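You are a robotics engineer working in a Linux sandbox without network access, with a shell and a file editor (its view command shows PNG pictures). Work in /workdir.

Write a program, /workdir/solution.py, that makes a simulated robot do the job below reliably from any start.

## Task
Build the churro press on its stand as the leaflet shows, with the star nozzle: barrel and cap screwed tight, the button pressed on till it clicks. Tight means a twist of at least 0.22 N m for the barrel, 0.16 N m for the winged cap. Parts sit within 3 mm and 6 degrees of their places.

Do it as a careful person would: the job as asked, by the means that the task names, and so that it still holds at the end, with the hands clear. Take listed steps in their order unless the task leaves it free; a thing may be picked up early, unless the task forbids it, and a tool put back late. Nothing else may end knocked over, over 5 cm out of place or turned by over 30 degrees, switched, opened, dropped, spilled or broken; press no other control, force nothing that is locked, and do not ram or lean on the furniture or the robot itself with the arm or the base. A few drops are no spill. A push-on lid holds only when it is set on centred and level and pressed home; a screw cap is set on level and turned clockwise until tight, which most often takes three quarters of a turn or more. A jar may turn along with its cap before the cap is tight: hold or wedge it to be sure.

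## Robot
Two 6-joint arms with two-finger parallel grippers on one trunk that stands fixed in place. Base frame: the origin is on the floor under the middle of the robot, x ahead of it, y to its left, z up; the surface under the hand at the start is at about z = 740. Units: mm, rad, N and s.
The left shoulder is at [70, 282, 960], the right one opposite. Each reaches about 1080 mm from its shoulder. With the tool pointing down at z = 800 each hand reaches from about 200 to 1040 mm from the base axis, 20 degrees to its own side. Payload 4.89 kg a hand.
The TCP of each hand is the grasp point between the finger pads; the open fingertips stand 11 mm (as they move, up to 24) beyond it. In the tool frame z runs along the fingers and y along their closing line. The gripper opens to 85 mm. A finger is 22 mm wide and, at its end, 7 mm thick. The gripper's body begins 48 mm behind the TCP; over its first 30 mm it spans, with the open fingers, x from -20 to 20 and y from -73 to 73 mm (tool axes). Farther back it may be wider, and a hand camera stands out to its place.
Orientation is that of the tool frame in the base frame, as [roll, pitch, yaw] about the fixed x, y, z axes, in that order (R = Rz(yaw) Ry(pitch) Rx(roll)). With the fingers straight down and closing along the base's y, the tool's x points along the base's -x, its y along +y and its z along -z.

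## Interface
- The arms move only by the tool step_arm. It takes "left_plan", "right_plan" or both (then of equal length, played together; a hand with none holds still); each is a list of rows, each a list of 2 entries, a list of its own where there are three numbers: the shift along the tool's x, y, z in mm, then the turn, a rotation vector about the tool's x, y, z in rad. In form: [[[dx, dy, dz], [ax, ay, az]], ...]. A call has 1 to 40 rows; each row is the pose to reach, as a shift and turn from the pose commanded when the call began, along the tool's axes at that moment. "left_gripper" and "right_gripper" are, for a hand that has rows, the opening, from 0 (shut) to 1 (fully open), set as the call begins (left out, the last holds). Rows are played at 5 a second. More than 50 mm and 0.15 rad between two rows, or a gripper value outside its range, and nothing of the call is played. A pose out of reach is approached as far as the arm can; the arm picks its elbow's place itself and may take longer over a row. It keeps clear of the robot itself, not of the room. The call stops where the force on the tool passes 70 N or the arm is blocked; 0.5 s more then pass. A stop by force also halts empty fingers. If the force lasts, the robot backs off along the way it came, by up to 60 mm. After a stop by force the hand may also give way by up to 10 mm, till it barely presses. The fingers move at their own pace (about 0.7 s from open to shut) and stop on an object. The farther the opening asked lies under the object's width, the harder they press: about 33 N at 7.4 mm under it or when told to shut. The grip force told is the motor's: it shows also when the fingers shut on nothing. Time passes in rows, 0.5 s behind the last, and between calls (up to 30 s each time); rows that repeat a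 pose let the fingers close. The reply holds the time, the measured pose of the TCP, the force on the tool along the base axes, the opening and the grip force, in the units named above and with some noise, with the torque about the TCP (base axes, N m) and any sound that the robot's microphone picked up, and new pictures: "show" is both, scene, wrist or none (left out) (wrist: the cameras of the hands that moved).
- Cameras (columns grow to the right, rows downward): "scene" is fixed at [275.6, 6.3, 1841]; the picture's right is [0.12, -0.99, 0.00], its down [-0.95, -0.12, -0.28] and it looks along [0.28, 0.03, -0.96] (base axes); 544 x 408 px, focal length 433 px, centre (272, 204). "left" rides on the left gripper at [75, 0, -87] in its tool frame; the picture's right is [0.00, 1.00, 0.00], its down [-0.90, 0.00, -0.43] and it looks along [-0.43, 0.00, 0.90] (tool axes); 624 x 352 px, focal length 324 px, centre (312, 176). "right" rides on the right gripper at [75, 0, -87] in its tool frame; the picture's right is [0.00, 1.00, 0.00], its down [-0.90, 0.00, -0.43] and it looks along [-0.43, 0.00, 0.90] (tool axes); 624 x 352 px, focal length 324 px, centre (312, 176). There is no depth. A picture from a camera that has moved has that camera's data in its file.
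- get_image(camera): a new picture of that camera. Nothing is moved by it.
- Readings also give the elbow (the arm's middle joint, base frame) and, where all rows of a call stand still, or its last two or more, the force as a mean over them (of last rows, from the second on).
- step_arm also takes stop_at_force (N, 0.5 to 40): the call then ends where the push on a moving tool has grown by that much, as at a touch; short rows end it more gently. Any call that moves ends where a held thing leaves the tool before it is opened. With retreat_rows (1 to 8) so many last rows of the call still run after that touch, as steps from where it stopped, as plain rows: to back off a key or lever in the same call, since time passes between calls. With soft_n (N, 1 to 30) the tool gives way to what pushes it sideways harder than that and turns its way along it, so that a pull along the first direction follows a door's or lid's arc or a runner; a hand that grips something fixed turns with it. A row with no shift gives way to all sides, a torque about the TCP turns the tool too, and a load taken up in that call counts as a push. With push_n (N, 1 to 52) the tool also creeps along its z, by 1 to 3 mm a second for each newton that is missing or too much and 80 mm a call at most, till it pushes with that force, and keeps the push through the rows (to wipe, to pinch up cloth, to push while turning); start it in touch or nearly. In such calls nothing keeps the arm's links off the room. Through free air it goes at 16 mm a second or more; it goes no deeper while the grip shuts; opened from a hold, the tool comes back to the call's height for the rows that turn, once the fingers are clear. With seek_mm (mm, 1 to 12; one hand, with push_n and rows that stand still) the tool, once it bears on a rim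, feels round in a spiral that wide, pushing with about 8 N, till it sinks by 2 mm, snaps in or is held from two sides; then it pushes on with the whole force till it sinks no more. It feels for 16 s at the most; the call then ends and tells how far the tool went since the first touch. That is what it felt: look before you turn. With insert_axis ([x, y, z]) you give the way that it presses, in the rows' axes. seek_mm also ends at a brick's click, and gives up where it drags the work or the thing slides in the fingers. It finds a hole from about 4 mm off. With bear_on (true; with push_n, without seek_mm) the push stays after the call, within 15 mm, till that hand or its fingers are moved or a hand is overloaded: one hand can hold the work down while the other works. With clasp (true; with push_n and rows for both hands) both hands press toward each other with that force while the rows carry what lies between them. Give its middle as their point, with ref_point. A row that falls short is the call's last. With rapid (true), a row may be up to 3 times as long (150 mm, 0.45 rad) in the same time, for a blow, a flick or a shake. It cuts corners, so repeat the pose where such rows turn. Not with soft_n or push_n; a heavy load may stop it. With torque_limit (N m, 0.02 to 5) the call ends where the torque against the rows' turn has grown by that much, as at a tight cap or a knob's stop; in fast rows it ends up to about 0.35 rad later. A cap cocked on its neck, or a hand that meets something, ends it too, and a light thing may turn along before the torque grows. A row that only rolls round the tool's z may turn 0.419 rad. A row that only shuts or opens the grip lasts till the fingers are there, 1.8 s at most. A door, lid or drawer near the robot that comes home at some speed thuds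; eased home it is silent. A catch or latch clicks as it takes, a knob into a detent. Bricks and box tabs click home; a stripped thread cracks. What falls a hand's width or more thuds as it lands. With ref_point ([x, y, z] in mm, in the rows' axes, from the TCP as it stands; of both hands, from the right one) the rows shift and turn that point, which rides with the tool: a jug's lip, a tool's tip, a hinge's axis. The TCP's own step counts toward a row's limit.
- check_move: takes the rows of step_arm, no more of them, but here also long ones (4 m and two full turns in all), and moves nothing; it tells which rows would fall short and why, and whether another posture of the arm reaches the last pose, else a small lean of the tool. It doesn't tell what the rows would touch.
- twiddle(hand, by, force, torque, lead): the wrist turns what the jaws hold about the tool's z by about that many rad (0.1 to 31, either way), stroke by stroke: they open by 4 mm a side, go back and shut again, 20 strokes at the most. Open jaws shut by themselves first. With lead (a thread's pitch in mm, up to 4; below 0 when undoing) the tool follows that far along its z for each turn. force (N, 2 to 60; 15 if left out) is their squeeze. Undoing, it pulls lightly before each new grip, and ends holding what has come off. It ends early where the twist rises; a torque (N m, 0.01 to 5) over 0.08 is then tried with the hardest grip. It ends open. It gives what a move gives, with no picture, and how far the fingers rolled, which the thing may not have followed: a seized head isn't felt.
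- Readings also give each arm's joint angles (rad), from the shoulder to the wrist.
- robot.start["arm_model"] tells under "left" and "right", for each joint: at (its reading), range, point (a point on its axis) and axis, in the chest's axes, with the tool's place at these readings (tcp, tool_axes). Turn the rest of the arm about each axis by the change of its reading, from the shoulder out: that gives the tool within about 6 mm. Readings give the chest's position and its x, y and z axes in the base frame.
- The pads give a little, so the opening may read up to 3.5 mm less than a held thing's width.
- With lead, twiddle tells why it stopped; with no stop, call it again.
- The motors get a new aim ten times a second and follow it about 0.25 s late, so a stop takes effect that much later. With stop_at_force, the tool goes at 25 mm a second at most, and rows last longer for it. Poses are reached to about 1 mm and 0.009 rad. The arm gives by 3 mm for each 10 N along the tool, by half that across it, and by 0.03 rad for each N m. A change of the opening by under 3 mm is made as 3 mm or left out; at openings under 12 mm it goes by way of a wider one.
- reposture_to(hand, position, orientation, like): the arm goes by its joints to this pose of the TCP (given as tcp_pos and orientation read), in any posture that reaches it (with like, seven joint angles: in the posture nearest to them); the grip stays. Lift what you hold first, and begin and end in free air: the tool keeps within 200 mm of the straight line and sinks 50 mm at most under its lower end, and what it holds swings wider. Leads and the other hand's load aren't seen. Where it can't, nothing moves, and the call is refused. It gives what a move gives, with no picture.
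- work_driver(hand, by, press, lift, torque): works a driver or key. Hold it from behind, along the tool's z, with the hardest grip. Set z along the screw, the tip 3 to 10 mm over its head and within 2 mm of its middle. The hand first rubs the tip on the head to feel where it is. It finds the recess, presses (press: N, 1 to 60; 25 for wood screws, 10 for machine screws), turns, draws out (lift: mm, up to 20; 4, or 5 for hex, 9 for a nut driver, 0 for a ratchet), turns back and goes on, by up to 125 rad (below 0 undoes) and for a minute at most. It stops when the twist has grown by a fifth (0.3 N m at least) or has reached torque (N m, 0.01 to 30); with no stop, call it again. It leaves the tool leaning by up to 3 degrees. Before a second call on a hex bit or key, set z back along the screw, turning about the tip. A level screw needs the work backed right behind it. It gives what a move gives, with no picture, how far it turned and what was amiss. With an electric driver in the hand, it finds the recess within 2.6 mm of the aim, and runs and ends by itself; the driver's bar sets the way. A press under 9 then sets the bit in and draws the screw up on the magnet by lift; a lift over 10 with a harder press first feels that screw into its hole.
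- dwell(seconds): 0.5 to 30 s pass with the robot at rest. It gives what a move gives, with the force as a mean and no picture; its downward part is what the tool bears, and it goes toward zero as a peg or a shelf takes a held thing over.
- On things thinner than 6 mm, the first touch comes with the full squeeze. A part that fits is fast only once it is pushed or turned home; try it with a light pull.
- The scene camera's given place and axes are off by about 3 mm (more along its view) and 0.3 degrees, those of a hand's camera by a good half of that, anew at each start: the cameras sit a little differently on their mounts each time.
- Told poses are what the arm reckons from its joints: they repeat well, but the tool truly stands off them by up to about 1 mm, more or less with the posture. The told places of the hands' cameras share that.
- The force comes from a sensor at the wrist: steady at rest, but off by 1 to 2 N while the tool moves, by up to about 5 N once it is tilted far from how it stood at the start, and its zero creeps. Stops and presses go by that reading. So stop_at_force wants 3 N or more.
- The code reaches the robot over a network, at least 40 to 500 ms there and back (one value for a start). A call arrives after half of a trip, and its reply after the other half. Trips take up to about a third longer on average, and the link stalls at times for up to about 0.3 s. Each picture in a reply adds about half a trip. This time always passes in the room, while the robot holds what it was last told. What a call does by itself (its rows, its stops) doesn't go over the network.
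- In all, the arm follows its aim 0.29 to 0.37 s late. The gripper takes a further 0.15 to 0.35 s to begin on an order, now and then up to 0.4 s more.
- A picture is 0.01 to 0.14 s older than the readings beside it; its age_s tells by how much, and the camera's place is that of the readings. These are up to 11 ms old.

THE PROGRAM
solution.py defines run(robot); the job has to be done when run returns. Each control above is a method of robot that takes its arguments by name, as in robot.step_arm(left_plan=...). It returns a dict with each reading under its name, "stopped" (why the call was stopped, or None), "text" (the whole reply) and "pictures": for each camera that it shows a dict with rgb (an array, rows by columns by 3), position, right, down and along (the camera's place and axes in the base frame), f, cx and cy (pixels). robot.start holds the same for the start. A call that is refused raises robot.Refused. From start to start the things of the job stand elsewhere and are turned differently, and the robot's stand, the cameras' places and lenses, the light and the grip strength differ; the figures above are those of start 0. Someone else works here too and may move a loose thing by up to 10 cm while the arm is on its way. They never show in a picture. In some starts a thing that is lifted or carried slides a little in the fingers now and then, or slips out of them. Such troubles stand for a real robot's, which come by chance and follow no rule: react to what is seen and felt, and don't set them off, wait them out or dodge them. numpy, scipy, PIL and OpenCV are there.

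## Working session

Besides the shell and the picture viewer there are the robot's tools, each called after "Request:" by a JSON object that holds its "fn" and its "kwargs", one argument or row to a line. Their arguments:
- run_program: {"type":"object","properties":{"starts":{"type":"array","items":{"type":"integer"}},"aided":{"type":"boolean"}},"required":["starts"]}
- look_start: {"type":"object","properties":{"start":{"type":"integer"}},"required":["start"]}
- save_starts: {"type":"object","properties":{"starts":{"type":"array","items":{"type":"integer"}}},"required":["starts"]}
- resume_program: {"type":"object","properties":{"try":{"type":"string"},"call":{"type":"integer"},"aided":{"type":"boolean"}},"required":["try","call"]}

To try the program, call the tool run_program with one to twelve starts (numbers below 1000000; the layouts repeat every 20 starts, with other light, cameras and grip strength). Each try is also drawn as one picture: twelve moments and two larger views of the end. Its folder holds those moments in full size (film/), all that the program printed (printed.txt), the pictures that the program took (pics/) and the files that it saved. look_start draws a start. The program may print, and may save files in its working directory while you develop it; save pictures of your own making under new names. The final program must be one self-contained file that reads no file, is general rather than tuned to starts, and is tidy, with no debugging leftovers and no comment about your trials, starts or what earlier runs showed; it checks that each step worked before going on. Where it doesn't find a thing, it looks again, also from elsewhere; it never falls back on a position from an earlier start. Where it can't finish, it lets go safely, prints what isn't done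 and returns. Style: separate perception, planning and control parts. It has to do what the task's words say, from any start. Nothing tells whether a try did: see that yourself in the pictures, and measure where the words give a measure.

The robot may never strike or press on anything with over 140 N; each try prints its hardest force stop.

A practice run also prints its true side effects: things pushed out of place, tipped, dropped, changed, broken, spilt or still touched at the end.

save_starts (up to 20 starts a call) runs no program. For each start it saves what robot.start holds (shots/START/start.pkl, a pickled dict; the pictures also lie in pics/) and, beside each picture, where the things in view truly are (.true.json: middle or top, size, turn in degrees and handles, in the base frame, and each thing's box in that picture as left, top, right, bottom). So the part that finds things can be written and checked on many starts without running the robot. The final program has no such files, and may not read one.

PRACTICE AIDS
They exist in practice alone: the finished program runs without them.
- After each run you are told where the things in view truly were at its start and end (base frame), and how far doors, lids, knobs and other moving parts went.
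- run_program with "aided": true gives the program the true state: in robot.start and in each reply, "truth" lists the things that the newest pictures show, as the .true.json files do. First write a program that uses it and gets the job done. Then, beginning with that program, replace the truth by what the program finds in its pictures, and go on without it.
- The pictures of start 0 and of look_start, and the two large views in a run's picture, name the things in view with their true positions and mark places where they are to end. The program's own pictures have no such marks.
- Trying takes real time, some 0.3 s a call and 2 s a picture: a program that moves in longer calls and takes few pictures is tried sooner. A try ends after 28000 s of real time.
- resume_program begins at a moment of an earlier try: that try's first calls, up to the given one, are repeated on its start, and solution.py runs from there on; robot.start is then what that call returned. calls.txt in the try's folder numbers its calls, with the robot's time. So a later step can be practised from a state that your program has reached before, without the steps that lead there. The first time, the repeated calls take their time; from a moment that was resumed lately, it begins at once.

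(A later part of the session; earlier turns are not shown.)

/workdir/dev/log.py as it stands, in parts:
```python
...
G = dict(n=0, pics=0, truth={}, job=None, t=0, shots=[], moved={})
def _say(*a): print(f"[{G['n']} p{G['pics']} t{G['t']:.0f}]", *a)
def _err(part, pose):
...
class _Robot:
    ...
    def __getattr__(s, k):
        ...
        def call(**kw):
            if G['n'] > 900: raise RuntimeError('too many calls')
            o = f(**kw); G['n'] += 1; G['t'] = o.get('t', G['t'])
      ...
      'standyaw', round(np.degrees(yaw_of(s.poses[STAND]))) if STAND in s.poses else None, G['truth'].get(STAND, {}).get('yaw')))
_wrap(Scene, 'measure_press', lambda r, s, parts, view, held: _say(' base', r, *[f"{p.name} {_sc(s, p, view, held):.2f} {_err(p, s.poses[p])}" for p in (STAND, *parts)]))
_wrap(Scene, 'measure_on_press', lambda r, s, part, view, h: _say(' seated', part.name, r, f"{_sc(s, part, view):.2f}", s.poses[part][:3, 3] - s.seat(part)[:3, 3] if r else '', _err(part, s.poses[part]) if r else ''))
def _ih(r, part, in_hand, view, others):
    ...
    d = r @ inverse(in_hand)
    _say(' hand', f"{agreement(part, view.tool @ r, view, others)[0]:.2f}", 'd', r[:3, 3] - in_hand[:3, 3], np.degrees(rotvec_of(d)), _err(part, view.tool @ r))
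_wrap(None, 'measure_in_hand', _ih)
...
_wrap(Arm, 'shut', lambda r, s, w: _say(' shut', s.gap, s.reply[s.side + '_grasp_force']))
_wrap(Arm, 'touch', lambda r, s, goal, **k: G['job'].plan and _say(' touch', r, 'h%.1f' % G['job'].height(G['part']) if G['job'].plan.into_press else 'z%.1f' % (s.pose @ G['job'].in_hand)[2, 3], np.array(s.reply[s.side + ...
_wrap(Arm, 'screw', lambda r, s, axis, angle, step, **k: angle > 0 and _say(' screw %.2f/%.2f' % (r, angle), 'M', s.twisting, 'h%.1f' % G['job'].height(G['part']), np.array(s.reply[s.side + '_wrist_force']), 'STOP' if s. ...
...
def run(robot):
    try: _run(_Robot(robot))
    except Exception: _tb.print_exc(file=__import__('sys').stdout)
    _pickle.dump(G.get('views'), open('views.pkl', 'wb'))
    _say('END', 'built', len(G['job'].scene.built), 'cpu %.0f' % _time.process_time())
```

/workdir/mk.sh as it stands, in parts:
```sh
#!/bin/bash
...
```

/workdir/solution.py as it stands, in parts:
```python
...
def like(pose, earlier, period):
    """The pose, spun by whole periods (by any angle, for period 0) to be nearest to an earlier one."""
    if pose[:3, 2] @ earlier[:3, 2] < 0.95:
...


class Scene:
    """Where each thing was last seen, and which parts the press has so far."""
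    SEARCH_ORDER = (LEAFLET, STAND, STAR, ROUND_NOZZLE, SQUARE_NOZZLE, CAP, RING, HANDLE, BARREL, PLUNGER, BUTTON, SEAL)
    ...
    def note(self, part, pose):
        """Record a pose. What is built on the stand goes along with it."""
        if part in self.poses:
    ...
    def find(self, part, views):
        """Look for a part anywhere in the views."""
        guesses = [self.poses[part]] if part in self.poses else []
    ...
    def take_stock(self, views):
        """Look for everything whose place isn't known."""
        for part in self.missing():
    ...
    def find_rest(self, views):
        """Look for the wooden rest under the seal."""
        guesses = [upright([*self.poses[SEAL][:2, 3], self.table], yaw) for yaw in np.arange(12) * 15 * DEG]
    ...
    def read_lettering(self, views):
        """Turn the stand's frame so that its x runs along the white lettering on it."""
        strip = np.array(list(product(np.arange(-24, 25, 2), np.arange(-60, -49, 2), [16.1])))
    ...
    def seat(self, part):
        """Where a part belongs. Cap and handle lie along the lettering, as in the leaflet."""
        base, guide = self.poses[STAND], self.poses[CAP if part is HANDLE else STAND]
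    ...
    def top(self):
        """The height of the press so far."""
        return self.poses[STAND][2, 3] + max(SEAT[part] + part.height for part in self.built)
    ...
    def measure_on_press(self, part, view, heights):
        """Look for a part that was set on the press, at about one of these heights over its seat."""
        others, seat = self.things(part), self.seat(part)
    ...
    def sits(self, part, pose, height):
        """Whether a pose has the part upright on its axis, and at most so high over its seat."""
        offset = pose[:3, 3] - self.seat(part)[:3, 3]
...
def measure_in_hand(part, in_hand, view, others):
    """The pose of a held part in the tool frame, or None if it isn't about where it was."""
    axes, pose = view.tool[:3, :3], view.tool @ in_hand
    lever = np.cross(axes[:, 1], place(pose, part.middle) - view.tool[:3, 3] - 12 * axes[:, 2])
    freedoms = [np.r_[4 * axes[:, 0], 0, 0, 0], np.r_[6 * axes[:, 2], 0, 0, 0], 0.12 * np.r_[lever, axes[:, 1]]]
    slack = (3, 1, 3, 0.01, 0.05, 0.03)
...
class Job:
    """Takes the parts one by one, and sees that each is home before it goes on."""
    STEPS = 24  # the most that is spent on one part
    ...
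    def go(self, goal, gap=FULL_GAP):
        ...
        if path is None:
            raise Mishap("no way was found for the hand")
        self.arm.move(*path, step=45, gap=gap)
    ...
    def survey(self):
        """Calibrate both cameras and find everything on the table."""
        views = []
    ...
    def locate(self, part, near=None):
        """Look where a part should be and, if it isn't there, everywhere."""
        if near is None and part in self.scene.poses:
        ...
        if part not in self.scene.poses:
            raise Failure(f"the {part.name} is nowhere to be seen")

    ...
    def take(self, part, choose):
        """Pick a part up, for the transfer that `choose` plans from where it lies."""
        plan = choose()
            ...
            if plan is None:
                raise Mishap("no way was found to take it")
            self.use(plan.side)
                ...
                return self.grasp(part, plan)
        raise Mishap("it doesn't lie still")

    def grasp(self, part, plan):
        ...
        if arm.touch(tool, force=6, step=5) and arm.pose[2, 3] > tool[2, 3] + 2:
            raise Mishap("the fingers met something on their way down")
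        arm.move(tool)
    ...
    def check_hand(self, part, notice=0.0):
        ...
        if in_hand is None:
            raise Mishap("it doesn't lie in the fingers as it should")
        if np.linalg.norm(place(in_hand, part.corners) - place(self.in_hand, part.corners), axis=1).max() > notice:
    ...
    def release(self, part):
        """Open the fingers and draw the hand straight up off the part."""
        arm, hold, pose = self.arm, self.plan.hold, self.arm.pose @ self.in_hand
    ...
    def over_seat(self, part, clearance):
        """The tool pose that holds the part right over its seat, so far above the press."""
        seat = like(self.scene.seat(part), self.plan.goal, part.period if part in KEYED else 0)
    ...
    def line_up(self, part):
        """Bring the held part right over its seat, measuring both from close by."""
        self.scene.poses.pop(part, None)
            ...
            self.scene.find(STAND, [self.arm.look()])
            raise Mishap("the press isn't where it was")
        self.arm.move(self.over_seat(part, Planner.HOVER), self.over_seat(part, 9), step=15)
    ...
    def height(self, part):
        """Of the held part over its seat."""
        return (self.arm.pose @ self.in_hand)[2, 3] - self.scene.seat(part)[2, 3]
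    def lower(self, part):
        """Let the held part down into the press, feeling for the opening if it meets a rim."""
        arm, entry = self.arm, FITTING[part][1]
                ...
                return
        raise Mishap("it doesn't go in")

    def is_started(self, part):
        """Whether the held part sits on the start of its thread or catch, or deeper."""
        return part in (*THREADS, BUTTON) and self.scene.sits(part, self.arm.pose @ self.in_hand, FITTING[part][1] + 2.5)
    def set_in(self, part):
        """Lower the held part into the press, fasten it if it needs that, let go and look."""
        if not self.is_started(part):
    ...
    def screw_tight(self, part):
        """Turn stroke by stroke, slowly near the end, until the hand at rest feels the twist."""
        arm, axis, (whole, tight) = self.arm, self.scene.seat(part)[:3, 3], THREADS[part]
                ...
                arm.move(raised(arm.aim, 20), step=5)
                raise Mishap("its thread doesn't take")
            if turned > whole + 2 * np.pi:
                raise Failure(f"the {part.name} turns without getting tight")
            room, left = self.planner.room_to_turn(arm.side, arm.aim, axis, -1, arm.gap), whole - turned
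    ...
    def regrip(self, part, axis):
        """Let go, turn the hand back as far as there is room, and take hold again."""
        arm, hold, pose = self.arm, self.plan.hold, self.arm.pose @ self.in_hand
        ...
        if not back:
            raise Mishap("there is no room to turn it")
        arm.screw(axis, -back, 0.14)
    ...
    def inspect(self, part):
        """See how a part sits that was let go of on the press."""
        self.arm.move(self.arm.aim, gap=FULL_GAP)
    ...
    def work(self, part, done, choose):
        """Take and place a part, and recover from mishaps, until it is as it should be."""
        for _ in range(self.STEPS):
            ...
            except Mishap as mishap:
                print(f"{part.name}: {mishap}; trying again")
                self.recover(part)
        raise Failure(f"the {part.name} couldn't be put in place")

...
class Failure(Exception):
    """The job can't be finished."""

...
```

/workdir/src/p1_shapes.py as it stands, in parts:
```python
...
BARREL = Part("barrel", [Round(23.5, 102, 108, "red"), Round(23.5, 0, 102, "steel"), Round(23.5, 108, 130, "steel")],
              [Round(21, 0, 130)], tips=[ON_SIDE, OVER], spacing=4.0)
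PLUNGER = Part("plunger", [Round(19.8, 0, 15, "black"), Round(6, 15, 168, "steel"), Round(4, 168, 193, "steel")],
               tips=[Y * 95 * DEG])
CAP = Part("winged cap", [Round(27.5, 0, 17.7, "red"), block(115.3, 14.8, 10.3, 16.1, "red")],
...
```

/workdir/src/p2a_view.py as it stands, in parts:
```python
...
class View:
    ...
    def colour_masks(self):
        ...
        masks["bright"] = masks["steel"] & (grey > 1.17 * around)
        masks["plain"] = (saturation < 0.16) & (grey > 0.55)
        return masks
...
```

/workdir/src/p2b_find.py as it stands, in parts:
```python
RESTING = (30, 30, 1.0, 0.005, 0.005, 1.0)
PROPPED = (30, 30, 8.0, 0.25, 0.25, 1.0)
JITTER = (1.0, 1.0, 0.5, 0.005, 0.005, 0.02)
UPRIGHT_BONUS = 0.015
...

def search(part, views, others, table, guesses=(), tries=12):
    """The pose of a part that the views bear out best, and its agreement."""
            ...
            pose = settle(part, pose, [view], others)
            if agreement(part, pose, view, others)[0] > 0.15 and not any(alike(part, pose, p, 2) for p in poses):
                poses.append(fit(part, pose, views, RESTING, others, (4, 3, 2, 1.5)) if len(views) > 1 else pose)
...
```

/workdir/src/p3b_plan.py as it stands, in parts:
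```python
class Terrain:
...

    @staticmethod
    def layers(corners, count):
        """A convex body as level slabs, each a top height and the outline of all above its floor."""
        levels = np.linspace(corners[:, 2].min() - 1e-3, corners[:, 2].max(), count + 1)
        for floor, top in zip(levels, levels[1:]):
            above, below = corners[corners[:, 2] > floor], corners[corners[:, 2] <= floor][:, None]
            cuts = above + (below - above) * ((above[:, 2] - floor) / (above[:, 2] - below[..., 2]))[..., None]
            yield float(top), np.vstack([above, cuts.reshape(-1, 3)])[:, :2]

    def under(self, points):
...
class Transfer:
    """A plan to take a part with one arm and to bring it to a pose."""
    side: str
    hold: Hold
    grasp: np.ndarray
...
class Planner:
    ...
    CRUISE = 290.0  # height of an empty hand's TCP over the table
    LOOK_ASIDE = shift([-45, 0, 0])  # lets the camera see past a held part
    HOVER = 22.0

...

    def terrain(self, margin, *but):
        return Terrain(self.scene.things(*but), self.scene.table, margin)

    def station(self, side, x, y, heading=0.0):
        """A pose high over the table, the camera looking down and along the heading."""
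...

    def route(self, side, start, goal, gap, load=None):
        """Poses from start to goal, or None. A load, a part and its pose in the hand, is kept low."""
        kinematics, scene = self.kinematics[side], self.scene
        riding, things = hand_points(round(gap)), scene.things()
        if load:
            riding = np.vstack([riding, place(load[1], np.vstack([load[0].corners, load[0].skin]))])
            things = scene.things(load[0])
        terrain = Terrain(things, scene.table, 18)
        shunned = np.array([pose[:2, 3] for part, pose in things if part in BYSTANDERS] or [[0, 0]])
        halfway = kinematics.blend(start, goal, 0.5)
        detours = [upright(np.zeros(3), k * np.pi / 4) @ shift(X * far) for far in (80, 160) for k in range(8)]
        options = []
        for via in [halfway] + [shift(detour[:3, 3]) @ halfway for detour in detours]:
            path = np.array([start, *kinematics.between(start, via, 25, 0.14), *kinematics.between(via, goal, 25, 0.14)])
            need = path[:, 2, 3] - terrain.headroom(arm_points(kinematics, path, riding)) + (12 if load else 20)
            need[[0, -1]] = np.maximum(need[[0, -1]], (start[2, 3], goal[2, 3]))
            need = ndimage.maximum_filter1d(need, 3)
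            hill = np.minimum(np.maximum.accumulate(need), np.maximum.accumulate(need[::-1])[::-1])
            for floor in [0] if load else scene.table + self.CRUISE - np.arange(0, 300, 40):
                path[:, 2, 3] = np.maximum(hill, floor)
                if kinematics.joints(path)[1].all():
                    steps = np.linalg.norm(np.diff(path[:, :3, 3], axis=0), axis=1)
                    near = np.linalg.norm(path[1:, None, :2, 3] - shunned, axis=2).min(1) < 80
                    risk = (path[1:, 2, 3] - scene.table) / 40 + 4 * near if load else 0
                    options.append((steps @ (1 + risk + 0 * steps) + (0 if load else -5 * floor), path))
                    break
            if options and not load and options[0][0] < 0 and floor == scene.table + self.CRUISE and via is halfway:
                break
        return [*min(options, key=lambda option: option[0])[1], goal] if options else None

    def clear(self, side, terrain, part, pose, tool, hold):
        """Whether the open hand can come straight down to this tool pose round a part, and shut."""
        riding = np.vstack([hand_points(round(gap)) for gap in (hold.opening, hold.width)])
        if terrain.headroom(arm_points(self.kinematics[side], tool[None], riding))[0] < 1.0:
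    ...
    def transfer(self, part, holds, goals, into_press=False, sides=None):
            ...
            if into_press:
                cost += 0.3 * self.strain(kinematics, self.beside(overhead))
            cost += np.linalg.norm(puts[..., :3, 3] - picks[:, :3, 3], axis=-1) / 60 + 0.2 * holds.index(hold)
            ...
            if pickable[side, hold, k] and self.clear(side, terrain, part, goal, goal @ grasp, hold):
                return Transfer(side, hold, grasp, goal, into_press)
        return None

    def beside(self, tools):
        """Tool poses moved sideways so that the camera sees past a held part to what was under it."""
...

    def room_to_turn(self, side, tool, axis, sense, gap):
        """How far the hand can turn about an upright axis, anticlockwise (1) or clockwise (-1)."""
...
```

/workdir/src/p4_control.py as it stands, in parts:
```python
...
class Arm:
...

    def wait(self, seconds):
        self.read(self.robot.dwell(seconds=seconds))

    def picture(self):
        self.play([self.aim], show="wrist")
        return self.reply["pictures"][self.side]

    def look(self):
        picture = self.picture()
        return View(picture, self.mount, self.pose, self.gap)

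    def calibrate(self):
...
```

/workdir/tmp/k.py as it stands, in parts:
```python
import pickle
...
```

```bash
cd /workdir && python3 - <<'E'
import re
def sub(f,a,b,n=1):
    s=open(f).read(); assert s.count(a)>=1,(f,a); open(f,'w').write(s.replace(a,b) if n==0 else s.replace(a,b,n))
f='src/p1_shapes.py'
sub(f,'''              [Round(21, 0, 130)], tips=[ON_SIDE, OVER], spacing=4.0)''','''              [Round(20.2, 0, 128.5), Round(20.2, 128.5, 130, None, 21.7)], tips=[ON_SIDE, OVER], spacing=4.0)''')
sub(f,'''[Round(19.8, 0, 15, "black"), Round(6, 15, 168, "steel"), Round(4, 168, 193, "steel")],
               tips=[Y * 95 * DEG])''','''[Round(19.8, 0, 15, "black"), Round(6, 15, 168, "mirror"), Round(4, 168, 191.7, "mirror"),
                           Round(4, 191.7, 193.2, "mirror", 2.8)], tips=[Y * 95 * DEG])''')
f='src/p2a_view.py'
sub(f,'''        masks["plain"] =''','''        masks["mirror"] = np.ones_like(masks["steel"])
        masks["plain"] =''')
f='src/p2b_find.py'
sub(f,'PROPPED = (30, 30, 8.0, 0.25, 0.25, 1.0)\n','')
sub(f,'''def search(part, views, others, table, guesses=(), tries=12):''','''def search(part, views, others, table, guesses=(), tries=12, least=0.15):''')
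sub(f,'''[0] > 0.15 and not any(alike''','''[0] > least and not any(alike''')
E
cat > src/p2c_scene.py <<'E'


def like(pose, earlier, period):
    """The pose, spun by whole periods (by any angle, for period 0) to be nearest to an earlier one."""
    if pose[:3, 2] @ earlier[:3, 2] < 0.95:
        return pose
    spin = yaw_of(inverse(pose) @ earlier)
    return pose @ turn(Z * (spin - (wrap(spin, period) if period else 0)))


class Scene:
    """Where each thing was last seen, and which parts the press has so far."""
    SEARCH_ORDER = (LEAFLET, STAND, STAR, ROUND_NOZZLE, SQUARE_NOZZLE, CAP, RING, HANDLE, BARREL, PLUNGER, BUTTON, SEAL)
    SEEN = 0.2  # the least agreement that counts as a sighting

    def __init__(self):
        self.table = TABLE_GUESS
        self.poses, self.built = {}, [STAND]

    def things(self, *but):
        return [(part, pose) for part, pose in self.poses.items() if part not in but]

    def missing(self):
        return [part for part in self.SEARCH_ORDER if part not in self.poses]

    def riders(self, stand):
        """The parts that are built on the stand, were it in this pose."""
        return [(part, stand @ inverse(self.poses[STAND]) @ self.poses[part]) for part in self.built[1:]]

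    def note(self, part, pose):
        """Record a pose. What is built on the stand goes along with it."""
        if part in self.poses:
            pose = like(pose, self.poses[part], part.period)
            self.poses.update(self.riders(pose) if part is STAND else ())
        self.poses[part] = pose

    def find(self, part, views):
        """Look for a part anywhere in the views."""
        if part is STAND:
            return self.find_stand(views)
        guesses = [self.poses[part]] if part in self.poses else []
        pose, score = search(part, views, self.things(part), self.table, guesses)
        if score > self.SEEN:
            self.note(part, pose)
            if part is SEAL and abs(pose[2, 3] - self.table - SEAL_REST.height) < 3:
                self.find_rest(views)
        return score > self.SEEN

    def find_stand(self, views):
        """Look for the stand, much of which is hidden once parts are built on it."""
        others, known = self.things(*self.built), self.poses.get(STAND)
        pose, _ = search(STAND, views, others, self.table, [] if known is None else [known], least=0.05)
        if pose is None:
            return False
        others += self.riders(pose)
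        pose = settle(STAND, pose, views, others)
        if joint_agreement(STAND, pose, views, others) < self.SEEN:
            return False
        self.note(STAND, pose)
        if known is None:
            self.table = pose[2, 3]
        if known is None or not alike(STAND, pose, known):
            self.read_lettering(views)
        return True

    def take_stock(self, views):
        """Look for everything whose place isn't known."""
        for part in self.missing():
            self.find(part, views)

    def find_rest(self, views):
        """Look for the wooden rest under the seal."""
        guesses = [upright([*self.poses[SEAL][:2, 3], self.table], yaw) for yaw in np.arange(12) * 15 * DEG]
        pose, score = search(SEAL_REST, views, self.things(SEAL_REST), self.table, guesses, tries=0)
        if score > self.SEEN / 2:
            self.poses[SEAL_REST] = pose

    def read_lettering(self, views):
        """Turn the stand's frame so that its x runs along the white lettering on it."""
        strip = np.array(list(product(np.arange(-24, 25, 2), np.arange(-60, -49, 2), [16.1])))

        def brightness(pose):
            points = place(pose, strip)
            greys = [v.at(v.light, v.project(points))[v.shows(points, self.things())] for v in views]
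            return np.concatenate([*greys, [0]]).mean()

        self.poses[STAND] = max((self.poses[STAND] @ turn(Z * k * STAND.period) for k in range(6)), key=brightness)

    def seat(self, part):
        """Where a part belongs. Cap and handle lie along the lettering, as in the leaflet."""
        base, guide = self.poses[STAND], self.poses[CAP if part is HANDLE else STAND]
        return upright([*self.poses[GOES_ON[part]][:2, 3], base[2, 3] + SEAT[part]], yaw_of(guide))

    def top(self):
        """The height of the press so far."""
        return self.poses[STAND][2, 3] + max(SEAT[part] + part.height for part in self.built)

    def measure_press(self, view):
        """Measure closely where the stand is, and then what of the press shows on top."""
        for part in (STAND, *(part for part in self.built[1:] if part in GOES_ON.values() or part in KEYED)):
            others = self.things(part)
            slack = (10, 10, 2.0, 0.002, 0.002, 0.2) if part is STAND else (3, 3, 0.02, 3e-4, 3e-4, 0.1)
            pose = settle(part, self.poses[part], [view], others, slack, 10 if part is STAND else 2)
            if agreement(part, pose, view, others)[0] > self.SEEN:
                self.note(part, pose)
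            elif part is STAND:
                return False
        return True

    def measure_on_press(self, part, view, heights):
        """Look for a part that was set on the press, at about one of these heights over its seat."""
        others, seat = self.things(part), self.seat(part)
        spin = turn(Z * (yaw_of(self.poses[part]) - yaw_of(seat)))
        freedoms = np.diag([4, 4, 0, 0, 0, 0.15 * (part.period > 0)])[[0, 1, 5]]
        starts = [vote(part, raised(seat, height) @ spin, [view], others, freedoms) for height in heights]
        poses = [fit(part, start, [view], (3, 3, 2, 0.03, 0.03, 0.3), others) for start in starts]
        pose, score = max(((p, agreement(part, p, view, others)[0]) for p in poses), key=lambda pair: pair[1])
        if score > self.SEEN:
            self.poses[part] = pose
        return score > self.SEEN

    def sits(self, part, pose, height):
        """Whether a pose has the part upright on its axis, and at most so high over its seat."""
        offset = pose[:3, 3] - self.seat(part)[:3, 3]
        return np.hypot(offset[0], offset[1]) < 2.5 and -3 < offset[2] < height and tilt_of(pose) < 5 * DEG


def measure_in_hand(part, in_hand, view, others):
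    """The pose of a held part in the tool frame, or None if it isn't about where it was.

    The pose stays as given unless the part has plainly slid.
    """
    axes, pose = view.tool[:3, :3], view.tool @ in_hand
    lever = np.cross(axes[:, 1], place(pose, part.middle) - view.tool[:3, 3] - 12 * axes[:, 2])
    freedoms = [np.r_[4 * axes[:, 0], 0, 0, 0], np.r_[8 * axes[:, 2], 0, 0, 0], 0.12 * np.r_[lever, axes[:, 1]]]
    starts = (pose, vote(part, pose, [view], others, freedoms, 24))
    poses = [fit(part, start, [view], (3, 1, 3, 0.01, 0.05, 0.03), others, axes=axes) for start in starts]
    found, score = max(((p, agreement(part, p, view, others)[0]) for p in poses), key=lambda pair: pair[1])
    if score < Scene.SEEN:
        return None
    slide = np.linalg.norm(place(found, part.corners) - place(pose, part.corners), axis=1).max()
    return inverse(view.tool) @ found if slide > 0.7 + part.radius / 45 else in_hand
E
python3 - <<'E'
def sub(f,a,b,n=1):
    s=open(f).read(); assert s.count(a)>=1,(f,a); open(f,'w').write(s.replace(a,b) if n==0 else s.replace(a,b,n))
f='/workdir/src/p3b_plan.py'
sub(f,'''    LOOK_ASIDE = shift([-45, 0, 0])  # lets the camera see past a held part\n''','')
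sub(f,'''    def terrain(self, margin, *but):
        return Terrain(self.scene.things(*but), self.scene.table, margin)

    def station(self, side, x, y, heading=0.0):''','''    def terrain(self, margin, *but):
        return Terrain(self.scene.things(*but), self.scene.table - 1, margin)

    def station(self, x, y, heading):''')
s=open(f).read()
a=s.index('    def route('); b=s.index('    def clear(')
s=s[:a]+'''    def route(self, side, start, goal, gap, load=None):
        """Poses from start to goal, or None. An empty hand goes high; a load is kept low.

        A load is a part and its pose in the hand.
        """
        kinematics, table, riding = self.kinematics[side], self.scene.table, hand_points(round(gap))
        if load:
            riding = np.vstack([riding, place(load[1], np.vstack([load[0].corners, load[0].skin]))])
        terrain = self.terrain(18, load and load[0])
        shunned = np.array([pose[:2, 3] for part, pose in self.scene.things() if part in BYSTANDERS] or [[0, 0]])

        def over_everything(detour, floor):
            via = shift(detour) @ kinematics.blend(start, goal, 0.5)
            path = np.array([start, *kinematics.between(start, via, 25, 0.14), *kinematics.between(via, goal, 25, 0.14)])
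            need = path[:, 2, 3] - terrain.headroom(arm_points(kinematics, path, riding)) + (14 if load else 20)
            need[[0, -1]] = np.maximum(need[[0, -1]], (start[2, 3], goal[2, 3]))
            need = ndimage.maximum_filter1d(np.maximum(need, floor), 3)
            path[:, 2, 3] = np.minimum(np.maximum.accumulate(need), np.maximum.accumulate(need[::-1])[::-1])
            return path

        def risk(path):
            """The length of a path, weighed by how far a load would fall and by what it might hit."""
            near = np.linalg.norm(path[1:, None, :2, 3] - shunned, axis=2).min(1) < 80
            return np.linalg.norm(np.diff(path[:, :3, 3], axis=0), axis=1) @ (1 + (path[1:, 2, 3] - table) / 40 + 4 * near)

        detours = [np.zeros(3)] + [place(turn(Z * k * np.pi / 4), X * far) for far in (80, 160) for k in range(8)]
        floors = [table] if load else table + self.CRUISE - np.arange(0, 300, 40)
        paths = (over_everything(detour, floor) for floor in floors for detour in detours)
        paths = (path for path in paths if kinematics.joints(path)[1].all())
        path = min(paths, key=risk, default=None) if load else next(paths, None)
        return None if path is None else [*path, goal]

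'''+s[b:]
a=s.index('    def beside('); b=s.index('    @staticmethod\n    def strain')
s=s[:a]+'''    @staticmethod
    def beside(kinematics, tools):
        """Tool poses moved aside so that the camera sees past a held part to what was under it."""
        across, moved = tools[..., :3, 1] * [1, 1, 0], tools.copy()
        inward = np.where((across * (kinematics.base - tools[..., :3, 3])).sum(-1, keepdims=True) > 0, across, -across)
        moved[..., :3, 3] += 45 * unit(np.cross(across, Z)) + 35 * inward
        return moved

'''+s[b:]
s=s.replace('self.beside(overhead)','self.beside(kinematics, overhead)').replace('block_','box')
a=s.index('    def room_to_turn(')
s=s[:a]+'''    def room_to_turn(self, side, part, tool, sense):
        """How far a hand can turn about a part on the press, anticlockwise (1) or clockwise (-1)."""
        kinematics, axis = self.kinematics[side], self.scene.seat(part)[:3, 3]
        tools = np.array([nudged(tool, np.r_[0, 0, 0, Z * sense * k * 5 * DEG], axis) for k in range(1, 72)])
        riding = hand_points(round(FITTING[part][0].opening))
        headroom = self.terrain(10, part, *self.scene.built).headroom(arm_points(kinematics, tools, riding))
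        return 5 * DEG * np.argmin(np.append(kinematics.joints(tools)[1] & (headroom > 10), False))
'''
open(f,'w').write(s)

f='/workdir/src/p4_control.py'
sub(f,'''    def wait(self, seconds):
        self.read(self.robot.dwell(seconds=seconds))
''','''    def wait(self, seconds):
        self.read(self.robot.dwell(seconds=seconds))

    def steady_twisting(self):
        """The torque about the upright, as the mean of a few readings at rest."""
        readings = []
        for _ in range(4):
            self.wait(0.5)
            readings.append(self.twisting)
        return np.mean(readings)
''')
E
cat > src/p5_job.py <<'E'


# ======================================================================================
# The job
# ======================================================================================

# How far each thread turns, and the twist to give it: safely over the 0.22 and 0.16 N m asked for.
THREADS = {BARREL: (5 * np.pi, 0.36), CAP: (4 * np.pi, 0.28)}
CLICK_FORCE = 20.0


class Failure(Exception):
    """The job can't be finished."""


class Job:
    """Takes the parts one by one, and sees that each is home before it goes on."""
    STEPS = 30  # the most that are spent on one part
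    # Where the left hand looks from, as x, y and heading in degrees; the right one mirrors it.
    PARKING = (330, 400, 0)
    STATIONS = [(350, 200, 0), (560, 200, 0), (770, 200, 0)]
    MORE_STATIONS = [(700, 430, -90), (430, 450, -90), (520, 200, -150), (450, 200, 90), (700, 200, 90)]

    def __init__(self, robot):
        self.arms = {side: Arm(robot, side) for side in ("left", "right")}
        self.scene = Scene()
        self.planner = Planner(self.scene, {side: arm.kinematics for side, arm in self.arms.items()})
        self.arm = self.arms["right"]  # the one at work; the other is parked
        self.plan = self.in_hand = None  # while a part is held
        self.fastened = set()

    # ---- getting about

    def go(self, goal):
        """Bring the hand to a pose, over everything, with the part that it holds or else open."""
        arm, load = self.arm, self.plan and (self.plan.part, self.in_hand)
        path = self.planner.route(arm.side, arm.aim, goal, arm.gap if load else FULL_GAP, load)
        if path is None:
            raise Mishap("no way was found for the hand")
        arm.move(*path, step=30 if load else 45, gap=None if load else FULL_GAP)

    def go_to_station(self, x, y, heading):
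        sign = 1 if self.arm.side == "left" else -1
        self.go(self.planner.station(x, sign * y, sign * heading * DEG))

    def use(self, side):
        if side != self.arm.side:
            self.go_to_station(*self.PARKING)
            self.arm = self.arms[side]

    # ---- looking

    def survey(self):
        """Calibrate both cameras and find everything on the table."""
        views = []
        for side in self.arms:
            self.use(side)
            for station in (self.STATIONS[0], *self.MORE_STATIONS):
                self.go_to_station(*station)
                if self.arm.calibrate():
                    break
            for station in self.STATIONS:
                self.go_to_station(*station)
                views.append(self.arm.look())
        self.scene.take_stock(views)
        self.search(lambda view: self.scene.take_stock([view]), lambda: not self.scene.missing())

    def search(self, study, enough):
        """Study views from all round the table until there are enough."""
        sides = sorted(self.arms, key=lambda side: side != self.arm.side)
        for stations, side in product((self.STATIONS, self.MORE_STATIONS), sides):
            for station in stations:
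                if enough():
                    return
                self.use(side)
                self.go_to_station(*station)
                study(self.arm.look())

    def locate(self, part, near=None):
        """Look where a part should be and, if it isn't there, everywhere."""
        found = []
        if near is None and part in self.scene.poses:
            near = place(self.scene.poses[part], part.middle)
        if near is not None:
            self.go(self.planner.lookout(self.arm.side, near))
            found.append(self.scene.find(part, [self.arm.look()]))
        self.search(lambda view: found.append(self.scene.find(part, [view])), lambda: any(found))
        if not any(found):
            raise Failure(f"the {part.name} is nowhere to be seen")

    def check_hand(self):
        """Look whether the held part has slid in the fingers. Returns the view."""
        part, view = self.plan.part, self.arm.look()
        in_hand = measure_in_hand(part, self.in_hand, view, self.scene.things(part))
        if in_hand is None:
            raise Mishap("it doesn't lie in the fingers as it should")
        self.in_hand, self.scene.poses[part] = in_hand, view.tool @ in_hand
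        return view

    # ---- taking and putting down

    def take(self, part, choose):
        """Pick a part up, for the transfer that `choose` plans from where it lies."""
        plan = choose()
        self.use(plan.side if plan else self.planner.nearest_arm(self.scene.poses[part][:3, 3]))
        self.locate(part)
        for _ in range(4):
            plan, expected = choose(), self.scene.poses[part]
            if plan is None:
                raise Mishap("no way was found to take it")
            self.use(plan.side)
            self.go(self.planner.look_pose(part, expected, expected @ plan.grasp, plan.hold))
            if not self.scene.find(part, [self.arm.look()]):
                self.locate(part)
            elif alike(part, expected, self.scene.poses[part]):
                return self.grasp(plan)
        raise Mishap("it doesn't lie still")

    def grasp(self, plan):
        arm, part, pose = self.arm, plan.part, self.scene.poses[plan.part]
        tool = pose @ plan.grasp
        arm.move(self.planner.look_pose(part, pose, tool, plan.hold), gap=plan.hold.opening)
        if arm.touch(tool, force=6, step=5) and arm.pose[2, 3] > tool[2, 3] + 2:
            raise Mishap("the fingers met something on their way down")
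        arm.move(tool)
        arm.shut(plan.hold.width)
        self.plan, self.in_hand, self.origin = plan, inverse(arm.pose) @ pose, pose
        self.in_hand[1, 3] = inverse(plan.grasp)[1, 3]
        if not self.is_started():
            arm.move(raised(arm.aim, 5 if part is STAND else 14), step=10)
            self.check_hand()

    def tool_for(self, pose):
        return pose @ inverse(self.in_hand)

    def release(self):
        """Open the fingers and draw the hand straight up off the part."""
        arm, part, hold, pose = self.arm, self.plan.part, self.plan.hold, self.arm.pose @ self.in_hand
        self.scene.poses[part], self.plan = pose, None
        arm.open(hold.opening)
        arm.move(self.planner.look_pose(part, pose, arm.aim, hold), step=15)

    def put_down(self):
        part, goal = self.plan.part, self.plan.goal
        self.go(self.tool_for(raised(goal, 10)))
        self.check_hand()
        self.arm.move(self.tool_for(raised(goal, 5)))
        self.arm.touch(self.tool_for(part.resting(goal, self.scene.table - 4)), force=15 if part is STAND else 4)
        self.release()

    # ---- fitting

    def over_seat(self, clearance):
        """The tool pose that holds the part right over its seat, so far above the press."""
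        part = self.plan.part
        seat = like(self.scene.seat(part), self.plan.goal, part.period if part in KEYED else 0)
        return self.tool_for(raised(seat, self.scene.top() + clearance - seat[2, 3]))

    def line_up(self):
        """Bring the held part right over its seat, measuring both from close by."""
        self.go(self.planner.beside(self.arm.kinematics, self.over_seat(Planner.HOVER)))
        if not self.scene.measure_press(self.check_hand()):
            self.go(self.planner.lookout(self.arm.side, self.scene.poses[STAND][:3, 3]))
            self.scene.find(STAND, [self.check_hand()])
            raise Mishap("the press isn't where it was")
        self.arm.move(self.over_seat(Planner.HOVER), self.over_seat(10), step=15)
        self.check_hand()
        self.arm.move(self.over_seat(5))

    def height(self):
        """Of the held part over its seat."""
        return (self.arm.pose @ self.in_hand)[2, 3] - self.scene.seat(self.plan.part)[2, 3]

    def lower(self):
        """Let the held part down into the press, feeling for the opening if it meets a rim."""
        arm, entry = self.arm, FITTING[self.plan.part][1]
        if self.plan.part in (STAR, SEAL):
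            entry = self.height() + self.scene.top() - place(arm.pose, Z * fingertip(arm.gap))[2]
        for attempt in range(3):
            if attempt:
                arm.push(8, seek=3)
            if arm.touch(raised(arm.aim, entry - 6 - self.height())) and self.height() < entry + 3:
                return
        raise Mishap("it doesn't go in")

    def is_started(self):
        """Whether the held part sits on the start of its thread or catch, or deeper."""
        part = self.plan.part
        return part in (*THREADS, BUTTON) and self.scene.sits(part, self.arm.pose @ self.in_hand, FITTING[part][1] + 2.5)

    def set_in(self):
        """Lower the held part into the press, fasten it if it needs that, let go and look."""
        part = self.plan.part
        if not self.is_started():
            self.line_up()
            self.lower()
        if part in THREADS:
            self.screw_tight()
        if part is BUTTON:
            self.click()
        self.release()
        self.inspect(part)

    def screw_tight(self):
        """Turn stroke by stroke, slowly near the end, until the hand at rest feels the twist."""
        arm, part = self.arm, self.plan.part
        axis, (whole, tight) = self.scene.seat(part)[:3, 3], THREADS[part]
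        start, zero, turned, stopped = self.height(), arm.steady_twisting(), 0.0, False
        while (twist := arm.twisting - zero) < tight:
            if turned > 2 * np.pi and start - self.height() < 1.2:
                arm.move(raised(arm.aim, 20), step=5)
                raise Mishap("its thread doesn't take")
            if turned > whole + 2 * np.pi:
                raise Failure(f"the {part.name} turns without getting tight")
            room, left = self.planner.room_to_turn(arm.side, part, arm.aim, -1), whole - turned
            if room < 10 * DEG:
                self.regrip(axis)
            elif stopped or twist > 0.09:
                turned += arm.screw(axis, 0.015, 0.02)
            else:
                angle, step = (left - 0.4, 0.14) if left > 0.5 else (0.6, 0.015)
                turned += arm.screw(axis, min(angle, room), step, push_n=4, torque_limit=0.15)
            stopped = arm.reply["stopped"]
        self.fastened.add(part)

    def regrip(self, axis):
        """Let go, turn the hand back as far as there is room, and take hold again."""
        arm, part, hold, pose = self.arm, self.plan.part, self.plan.hold, self.arm.pose @ self.in_hand
        arm.open(hold.opening)
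        arm.move(raised(arm.aim, 14 if part is CAP else 1))
        room = self.planner.room_to_turn(arm.side, part, arm.aim, 1)
        back = (room + 0.01) // (hold.step * DEG) * hold.step * DEG
        if not back:
            raise Mishap("there is no room to turn it")
        arm.screw(axis, -back, 0.14)
        z = max((pose @ self.plan.grasp)[2, 3], self.scene.top() - PALM + 4)
        arm.move(upright([*axis[:2], z], yaw_of(arm.aim) + np.pi) @ turn(Y * np.pi), step=8)
        arm.shut(hold.width)
        self.in_hand = inverse(arm.pose) @ upright([*axis[:2], pose[2, 3]], yaw_of(pose))

    def click(self):
        self.arm.heard = ""
        self.arm.push(CLICK_FORCE)
        if "snap" in self.arm.heard or "click" in self.arm.heard:
            self.fastened.add(BUTTON)

    def inspect(self, part):
        """See how a part sits that was let go of on the press."""
        self.arm.move(self.arm.aim, gap=FULL_GAP)
        if not self.scene.measure_on_press(part, self.arm.look(), (0, FITTING[part][1] / 2)):
            self.locate(part)

    def is_home(self, part):
        return self.scene.sits(part, self.scene.poses[part], 2.5) and (part in self.fastened or part not in (*THREADS, BUTTON))

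    # ---- the whole

    def work(self, part, done, choose):
        """Take and place a part, and recover from mishaps, until it is as it should be."""
        for _ in range(self.STEPS):
            try:
                if self.plan and not self.arm.held_width:
                    self.retrieve()
                elif self.plan:
                    (self.set_in if self.plan.into_press else self.put_down)()
                elif part not in self.scene.poses:
                    self.locate(part)
                elif done():
                    return
                else:
                    self.take(part, choose)
            except Mishap as mishap:
                print(f"{part.name}: {mishap}")
        raise Failure(f"the {part.name} couldn't be put in place")

    def retrieve(self):
        """Look for the part that has left the fingers."""
        part, self.plan = self.plan.part, None
        spot = place(self.arm.pose @ self.in_hand, part.middle)
        del self.scene.poses[part]
        self.arm.wait(2)
        self.locate(part, spot)

    def build(self):
        scene, planner = self.scene, self.planner
        self.survey()
        self.work(STAND, lambda: planner.builders(scene.poses[STAND][:3, 3]), planner.stand_move)
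        for part in PRESS[1:]:
            self.work(part, lambda: self.is_home(part), lambda: planner.fitting(part) or planner.relay(part))
            scene.built.append(part)
        self.go_to_station(*self.PARKING)


def run(robot):
    job = Job(robot)
    job.build()
E
python3 - <<'E'
def sub(f,a,b,n=1):
    s=open(f).read(); assert s.count(a)>=1,(f,a); open(f,'w').write(s.replace(a,b) if n==0 else s.replace(a,b,n))
f='/workdir/src/p3b_plan.py'
sub(f,'''    """A plan to take a part with one arm and to bring it to a pose."""
''','''    """A plan to take a part with one arm and to bring it to a pose."""
    part: Part
''')
sub(f,'Transfer(side, hold','Transfer(part, side, hold')
f='/workdir/dev/log.py'
sub(f,"G['job'].height(G['part'])","G['job'].height()",0)
sub(f,'''_wrap(Scene, 'measure_press', lambda r, s, parts, view, held: _say(' base', r, *[f"{p.name} {_sc(s, p, view, held):.2f} {_err(p, s.poses[p])}" for p in (STAND, *parts)]))''',
'''_wrap(Scene, 'measure_press', lambda r, s, view: _say(' base', r, f"{_sc(s, STAND, view):.2f} {_err(STAND, s.poses[STAND])}", *[f"| {p.name[-6:]} {_sc(s, p, view):.2f} {s.poses[p][:2, 3] - s.poses[STAND][:2, 3]}" for p in s.built[1:] if p not in (STAR, SEAL)]))''')
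sub(f,"if G['n'] > 900","if G['n'] > 1100")
sub(f,'''    _say('END', 'built', len(G['job'].scene.built), 'cpu %.0f' % _time.process_time())''','''    _say('END', 'built', len(G['job'].scene.built), 'cpu %.0f' % _time.process_time())
    with open('log.txt', 'w') as f: f.write('\\n'.join(G['log']) + '\\n')
    _print('\\n'.join(l[:150] for l in G['log'] if not l.startswith('[') or 'OTHER' in l or 'END' in l or 'SLID' in l)[-700:])''')
sub(f,'''def _say(*a): print(f"[{G['n']} p{G['pics']} t{G['t']:.0f}]", *a)''','''_print = print; G['log'] = []
def print(*a): G['log'].append(' '.join(map(str, a)))
def _say(*a): print(f"[{G['n']} p{G['pics']} t{G['t']:.0f}]", *a)''')
sub(f,"except Exception: _tb.print_exc(file=__import__('sys').stdout)","except Exception: print(_tb.format_exc())")
sub(f,"_say(' hand', f","_say(' hand' if r is in_hand else ' hand SLID', f")
E
./mk.sh
```

```text
1673 solution.py
```

Request:
{"fn": "run_program", "kwargs": {
  "starts": [0],
  "aided": true
}}

```text
start 0: the program ran to its end; ended at 273 s after 143 calls; force stops 0; side effects: none; picture: runs/021_start0/film.png
truly, at the start (base frame, mm): churro press stand middle [457.0, 86.0, 753.0], turned -74.0 degrees; nozzle ring middle [615.0, 151.0, 754.0], turned 43.0 degrees; star nozzle middle [799.0, 263.0, 745.0], turned -174.0 degrees; white seal middle [594.0, 417.0, 754.0], turned -84.0 degrees; plunger middle [781.0, -221.0, 837.0], turned -64.0 degrees; wooden handle middle [694.0, 170.0, 748.0], turned 80.0 degrees; barrel middle [814.0, -47.0, 764.0], turned -142.0 degrees; winged cap middle [607.0, -256.0, 749.0], turned -64.0 degrees; black button middle [653.0, 61.0, 748.0], turned 1.0 degrees; seal rest middle [594.0, 417.0, 746.0], turned -84.0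 degrees; round nozzle middle [670.0, 310.0, 745.0], turned -90.0 degrees; square nozzle middle [750.0, 355.0, 745.0], turned -90.0 degrees
truly, at the end (base frame, mm): churro press stand middle [457.0, 86.0, 753.0], turned -74.0 degrees; nozzle ring middle [457.0, 86.0, 770.0], turned 47.0 degrees; star nozzle middle [457.0, 87.0, 765.0], turned 17.0 degrees; white seal middle [594.0, 417.0, 754.0], turned -84.0 degrees; plunger middle [781.0, -221.0, 837.0], turned -64.0 degrees; wooden handle middle [694.0, 170.0, 748.0], turned 80.0 degrees; barrel middle [814.0, -47.0, 764.0], turned -142.0 degrees; winged cap middle [607.0, -256.0, 749.0], turned -64.0 degrees; black button middle [653.0, 61.0, 748.0], turned 1.0 degrees; seal rest middle [594.0, 417.0, 746.0], turned -84.0 degrees; round nozzle middle [670.0, 310.0, 745.0], turned -90.0 degrees; square nozzle middle [750.0, 355.0, 745.0], turned -90.0 degrees
ke it
seal: no way was found to take it
seal: no way was found to take it
seal: no way was found to take it
seal: no way was found to take it
seal: no way was found to take it
seal: no way was found to take it
seal: no way was found to take it
seal: no way was found to take it
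seal: no way was found to take it
seal: no way was found to take it
seal: no way was found to take it
seal: no way was found to take it
seal: no way was found to take it
seal: no way was found to take it
seal: no way was found to take it
Traceback (most recent call last):
  File "solution.py", line 1668, in run
    try: _run(_Robot(robot))
         ~~~~^^^^^^^^^^^^^^^
  File "solution.
[143 p56 t273] END built 3 cpu 32
```

```bash
cd /workdir && head -n 42 runs/021*/log.txt | cut -c1-200; cat > dev/t8.py <<'E'
exec(open('/workdir/dev/rv.py').read())
V=load('021'); n=max(V); v,T,e=view(V,n); print(e['table']); print({p.name:q[:3,3] for p,q in T.items()})
E
python3 dev/t8.py
```

```text
[19 p8 t41] stock missing [] NOREST 5.4s [('seal', 'err[ 3.4  2.9 -8.1] tilt0/0')] standyaw -73 -74.0
[19 p8 t41] == stand
[19 p8 t41] == nozzle ring
[19 p8 t41]  plan ('left', True, 'lean0', array([456.5,  84.9, 761. ])) 0.0s
[23 p9 t57]  find nozzle ring True 0.56 err[-0.3 -1.3  1.9] tilt0/0 0.2s
[23 p9 t57]  plan ('left', True, 'lean0', array([456.5,  84.9, 761. ])) 0.0s
[25 p10 t63]  find nozzle ring True 0.63 err[-0.1 -0.7  1. ] tilt0/0 0.2s
[29 p10 t70]  shut 56.0 32.4
[31 p11 t72]  hand 0.65 d [0. 0. 0.] [0. 0. 0.] err[ 0.  -0.6  0.9] tilt0/0
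[33 p12 t76]  hand 0.63 d [0. 0. 0.] [0. 0. 0.] err[ 0.5 -0.8  1. ] tilt0/0
[33 p12 t76]  base True 0.21 err[0.2 0.4 2.8] tilt0/0
[35 p13 t79]  hand 0.56 d [0. 0. 0.] [0. 0. 0.] err[ 0.6 -0.7  0.7] tilt0/0
[37 p13 t82]  touch True h7.0 [-0.6 -0.1  0.5]
[38 p13 t89]   ! stopped in row 8 (left hand): it sank and bears again, or is held from two sides  the left tool went since the first touch: [0.1, -0.1, -8.6] | stopped in row 8 (left hand): it sank a
[38 p13 t89]  push (8,) {'seek': 3} h-2.2
[39 p13 t90]  touch True h-2.2 [0.4 0.1 1.2]
[43 p14 t95]  seated nozzle ring True 0.66 [-0.1 -0.5 -1.8] err[ 0.2 -0.2  1. ] tilt0/0
[43 p14 t95] == star nozzle
[43 p14 t95]  plan ('left', True, 'lean0', array([457.2,  85.8, 783.8])) 0.1s
[46 p15 t102]  find star nozzle True 0.56 err[-0.5 -1.4  2.5] tilt0/0 0.1s
[46 p15 t102]  plan ('left', True, 'lean0', array([457.2,  85.8, 783.8])) 0.0s
[48 p16 t108]  find star nozzle True 0.51 err[-0.1 -0.6  1.6] tilt0/0 0.1s
[52 p16 t115]  shut 44.8 32.2
[54 p17 t117]  hand 0.39 d [0. 0. 0.] [0. 0. 0.] err[-0.3 -0.5  1.3] tilt0/0
[56 p18 t122]  hand 0.38 d [0. 0. 0.] [0. 0. 0.] err[ 0.1 -0.4  0.6] tilt0/0
[56 p18 t122]  base True 0.32 err[-1.1 -0.8  3.1] tilt0/0 | e ring 0.69 [1.3 0.6]
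[57 p18 t124]   ! stopped in row 4 (left hand): the held thing left the tool  
star nozzle: it slipped out of the fingers
[60 p19 t131]  find star nozzle True 0.53 err[-1.3 -1.1  2.7] tilt0/180 0.1s
[60 p19 t131]  plan ('left', True, 'lean0', array([457.3,  85.8, 784.1])) 0.0s
[62 p20 t134]  find star nozzle True 0.54 err[-0.4 -1.5  2.3] tilt0/180 0.0s
[62 p20 t134]  plan ('left', True, 'lean0', array([457.3,  85.8, 784.1])) 0.0s
[64 p21 t140]  find star nozzle True 0.44 err[ 0.3 -0.4  0.9] tilt0/180 0.1s
[68 p21 t147]  shut 46.4 32.3
[70 p22 t149]  hand 0.35 d [0. 0. 0.] [0. 0. 0.] err[ 0.4 -0.7  1.1] tilt0/180
[72 p23 t152]  hand SLID 0.46 d [-0.4 -0.1  1. ] [-0.   0.5 -0. ] err[ 0.2 -0.  -0.3] tilt0/180
[72 p23 t152]  base True 0.37 err[ 0.2 -0.9  3.4] tilt0/0 | e ring 0.68 [-0.1  0.9]
[74 p24 t155]  hand SLID 0.56 d [ 1.   0.  -1.5] [ 0.   2.3 -0.2] err[-0.6 -0.6  1.1] tilt2/179
[76 p24 t159]  touch True h17.1 [-0.2 -0.1  0.1]
[80 p25 t164]  seated star nozzle True 0.51 [-0.6  0.4 -1.3] err[-0.4 -0.7  2.1] tilt2/180
[80 p25 t164] == seal
[80 p25 t164]  plan ('left', True, 'lean0', array([457.1,  85.9, 787.9])) 0.0s
743.0263862731458
{'leaflet': array([885.76, 170.66, 786.83]), 'stand': array([457.23,  85.03, 743.42]), 'round nozzle': array([670.09, 307.96, 741.74]), 'square nozzle': array([750.36, 352.86, 741.34]), 'winged cap': array([ 605.22, -255.22,  742.84]), 'nozzle ring': array([457.1 ,  85.94, 757.62]), 'wooden handle': array([694.03, 168.71, 741.9 ]), 'barrel': array([864.12,  -6.38, 765.9 ]), 'plunger': array([ 780.12, -220.59,  743.48]), 'button': array([652.05,  60.07, 743.7 ]), 'seal': array([596.29, 415.54, 750.37]), 'star nozzle': array([456.51,  86.32, 762.08]), 'seal rest': array([594.16, 415.27, 742.95])}
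```

```bash
cd /workdir && cat > dev/t8.py <<'E'
exec(open('/workdir/dev/rv.py').read())
V=load('021'); ims=[]
for n in (16,21,17,22,18,23):
    v,T,e=view(V,n); c=np.array(truth(e)[STAR]['centre'])
    ims.append(draw(v,[],c,(200,170),3.1))
sheet(ims,2)
E
python3 dev/t8.py
```

```text
(no output)
```

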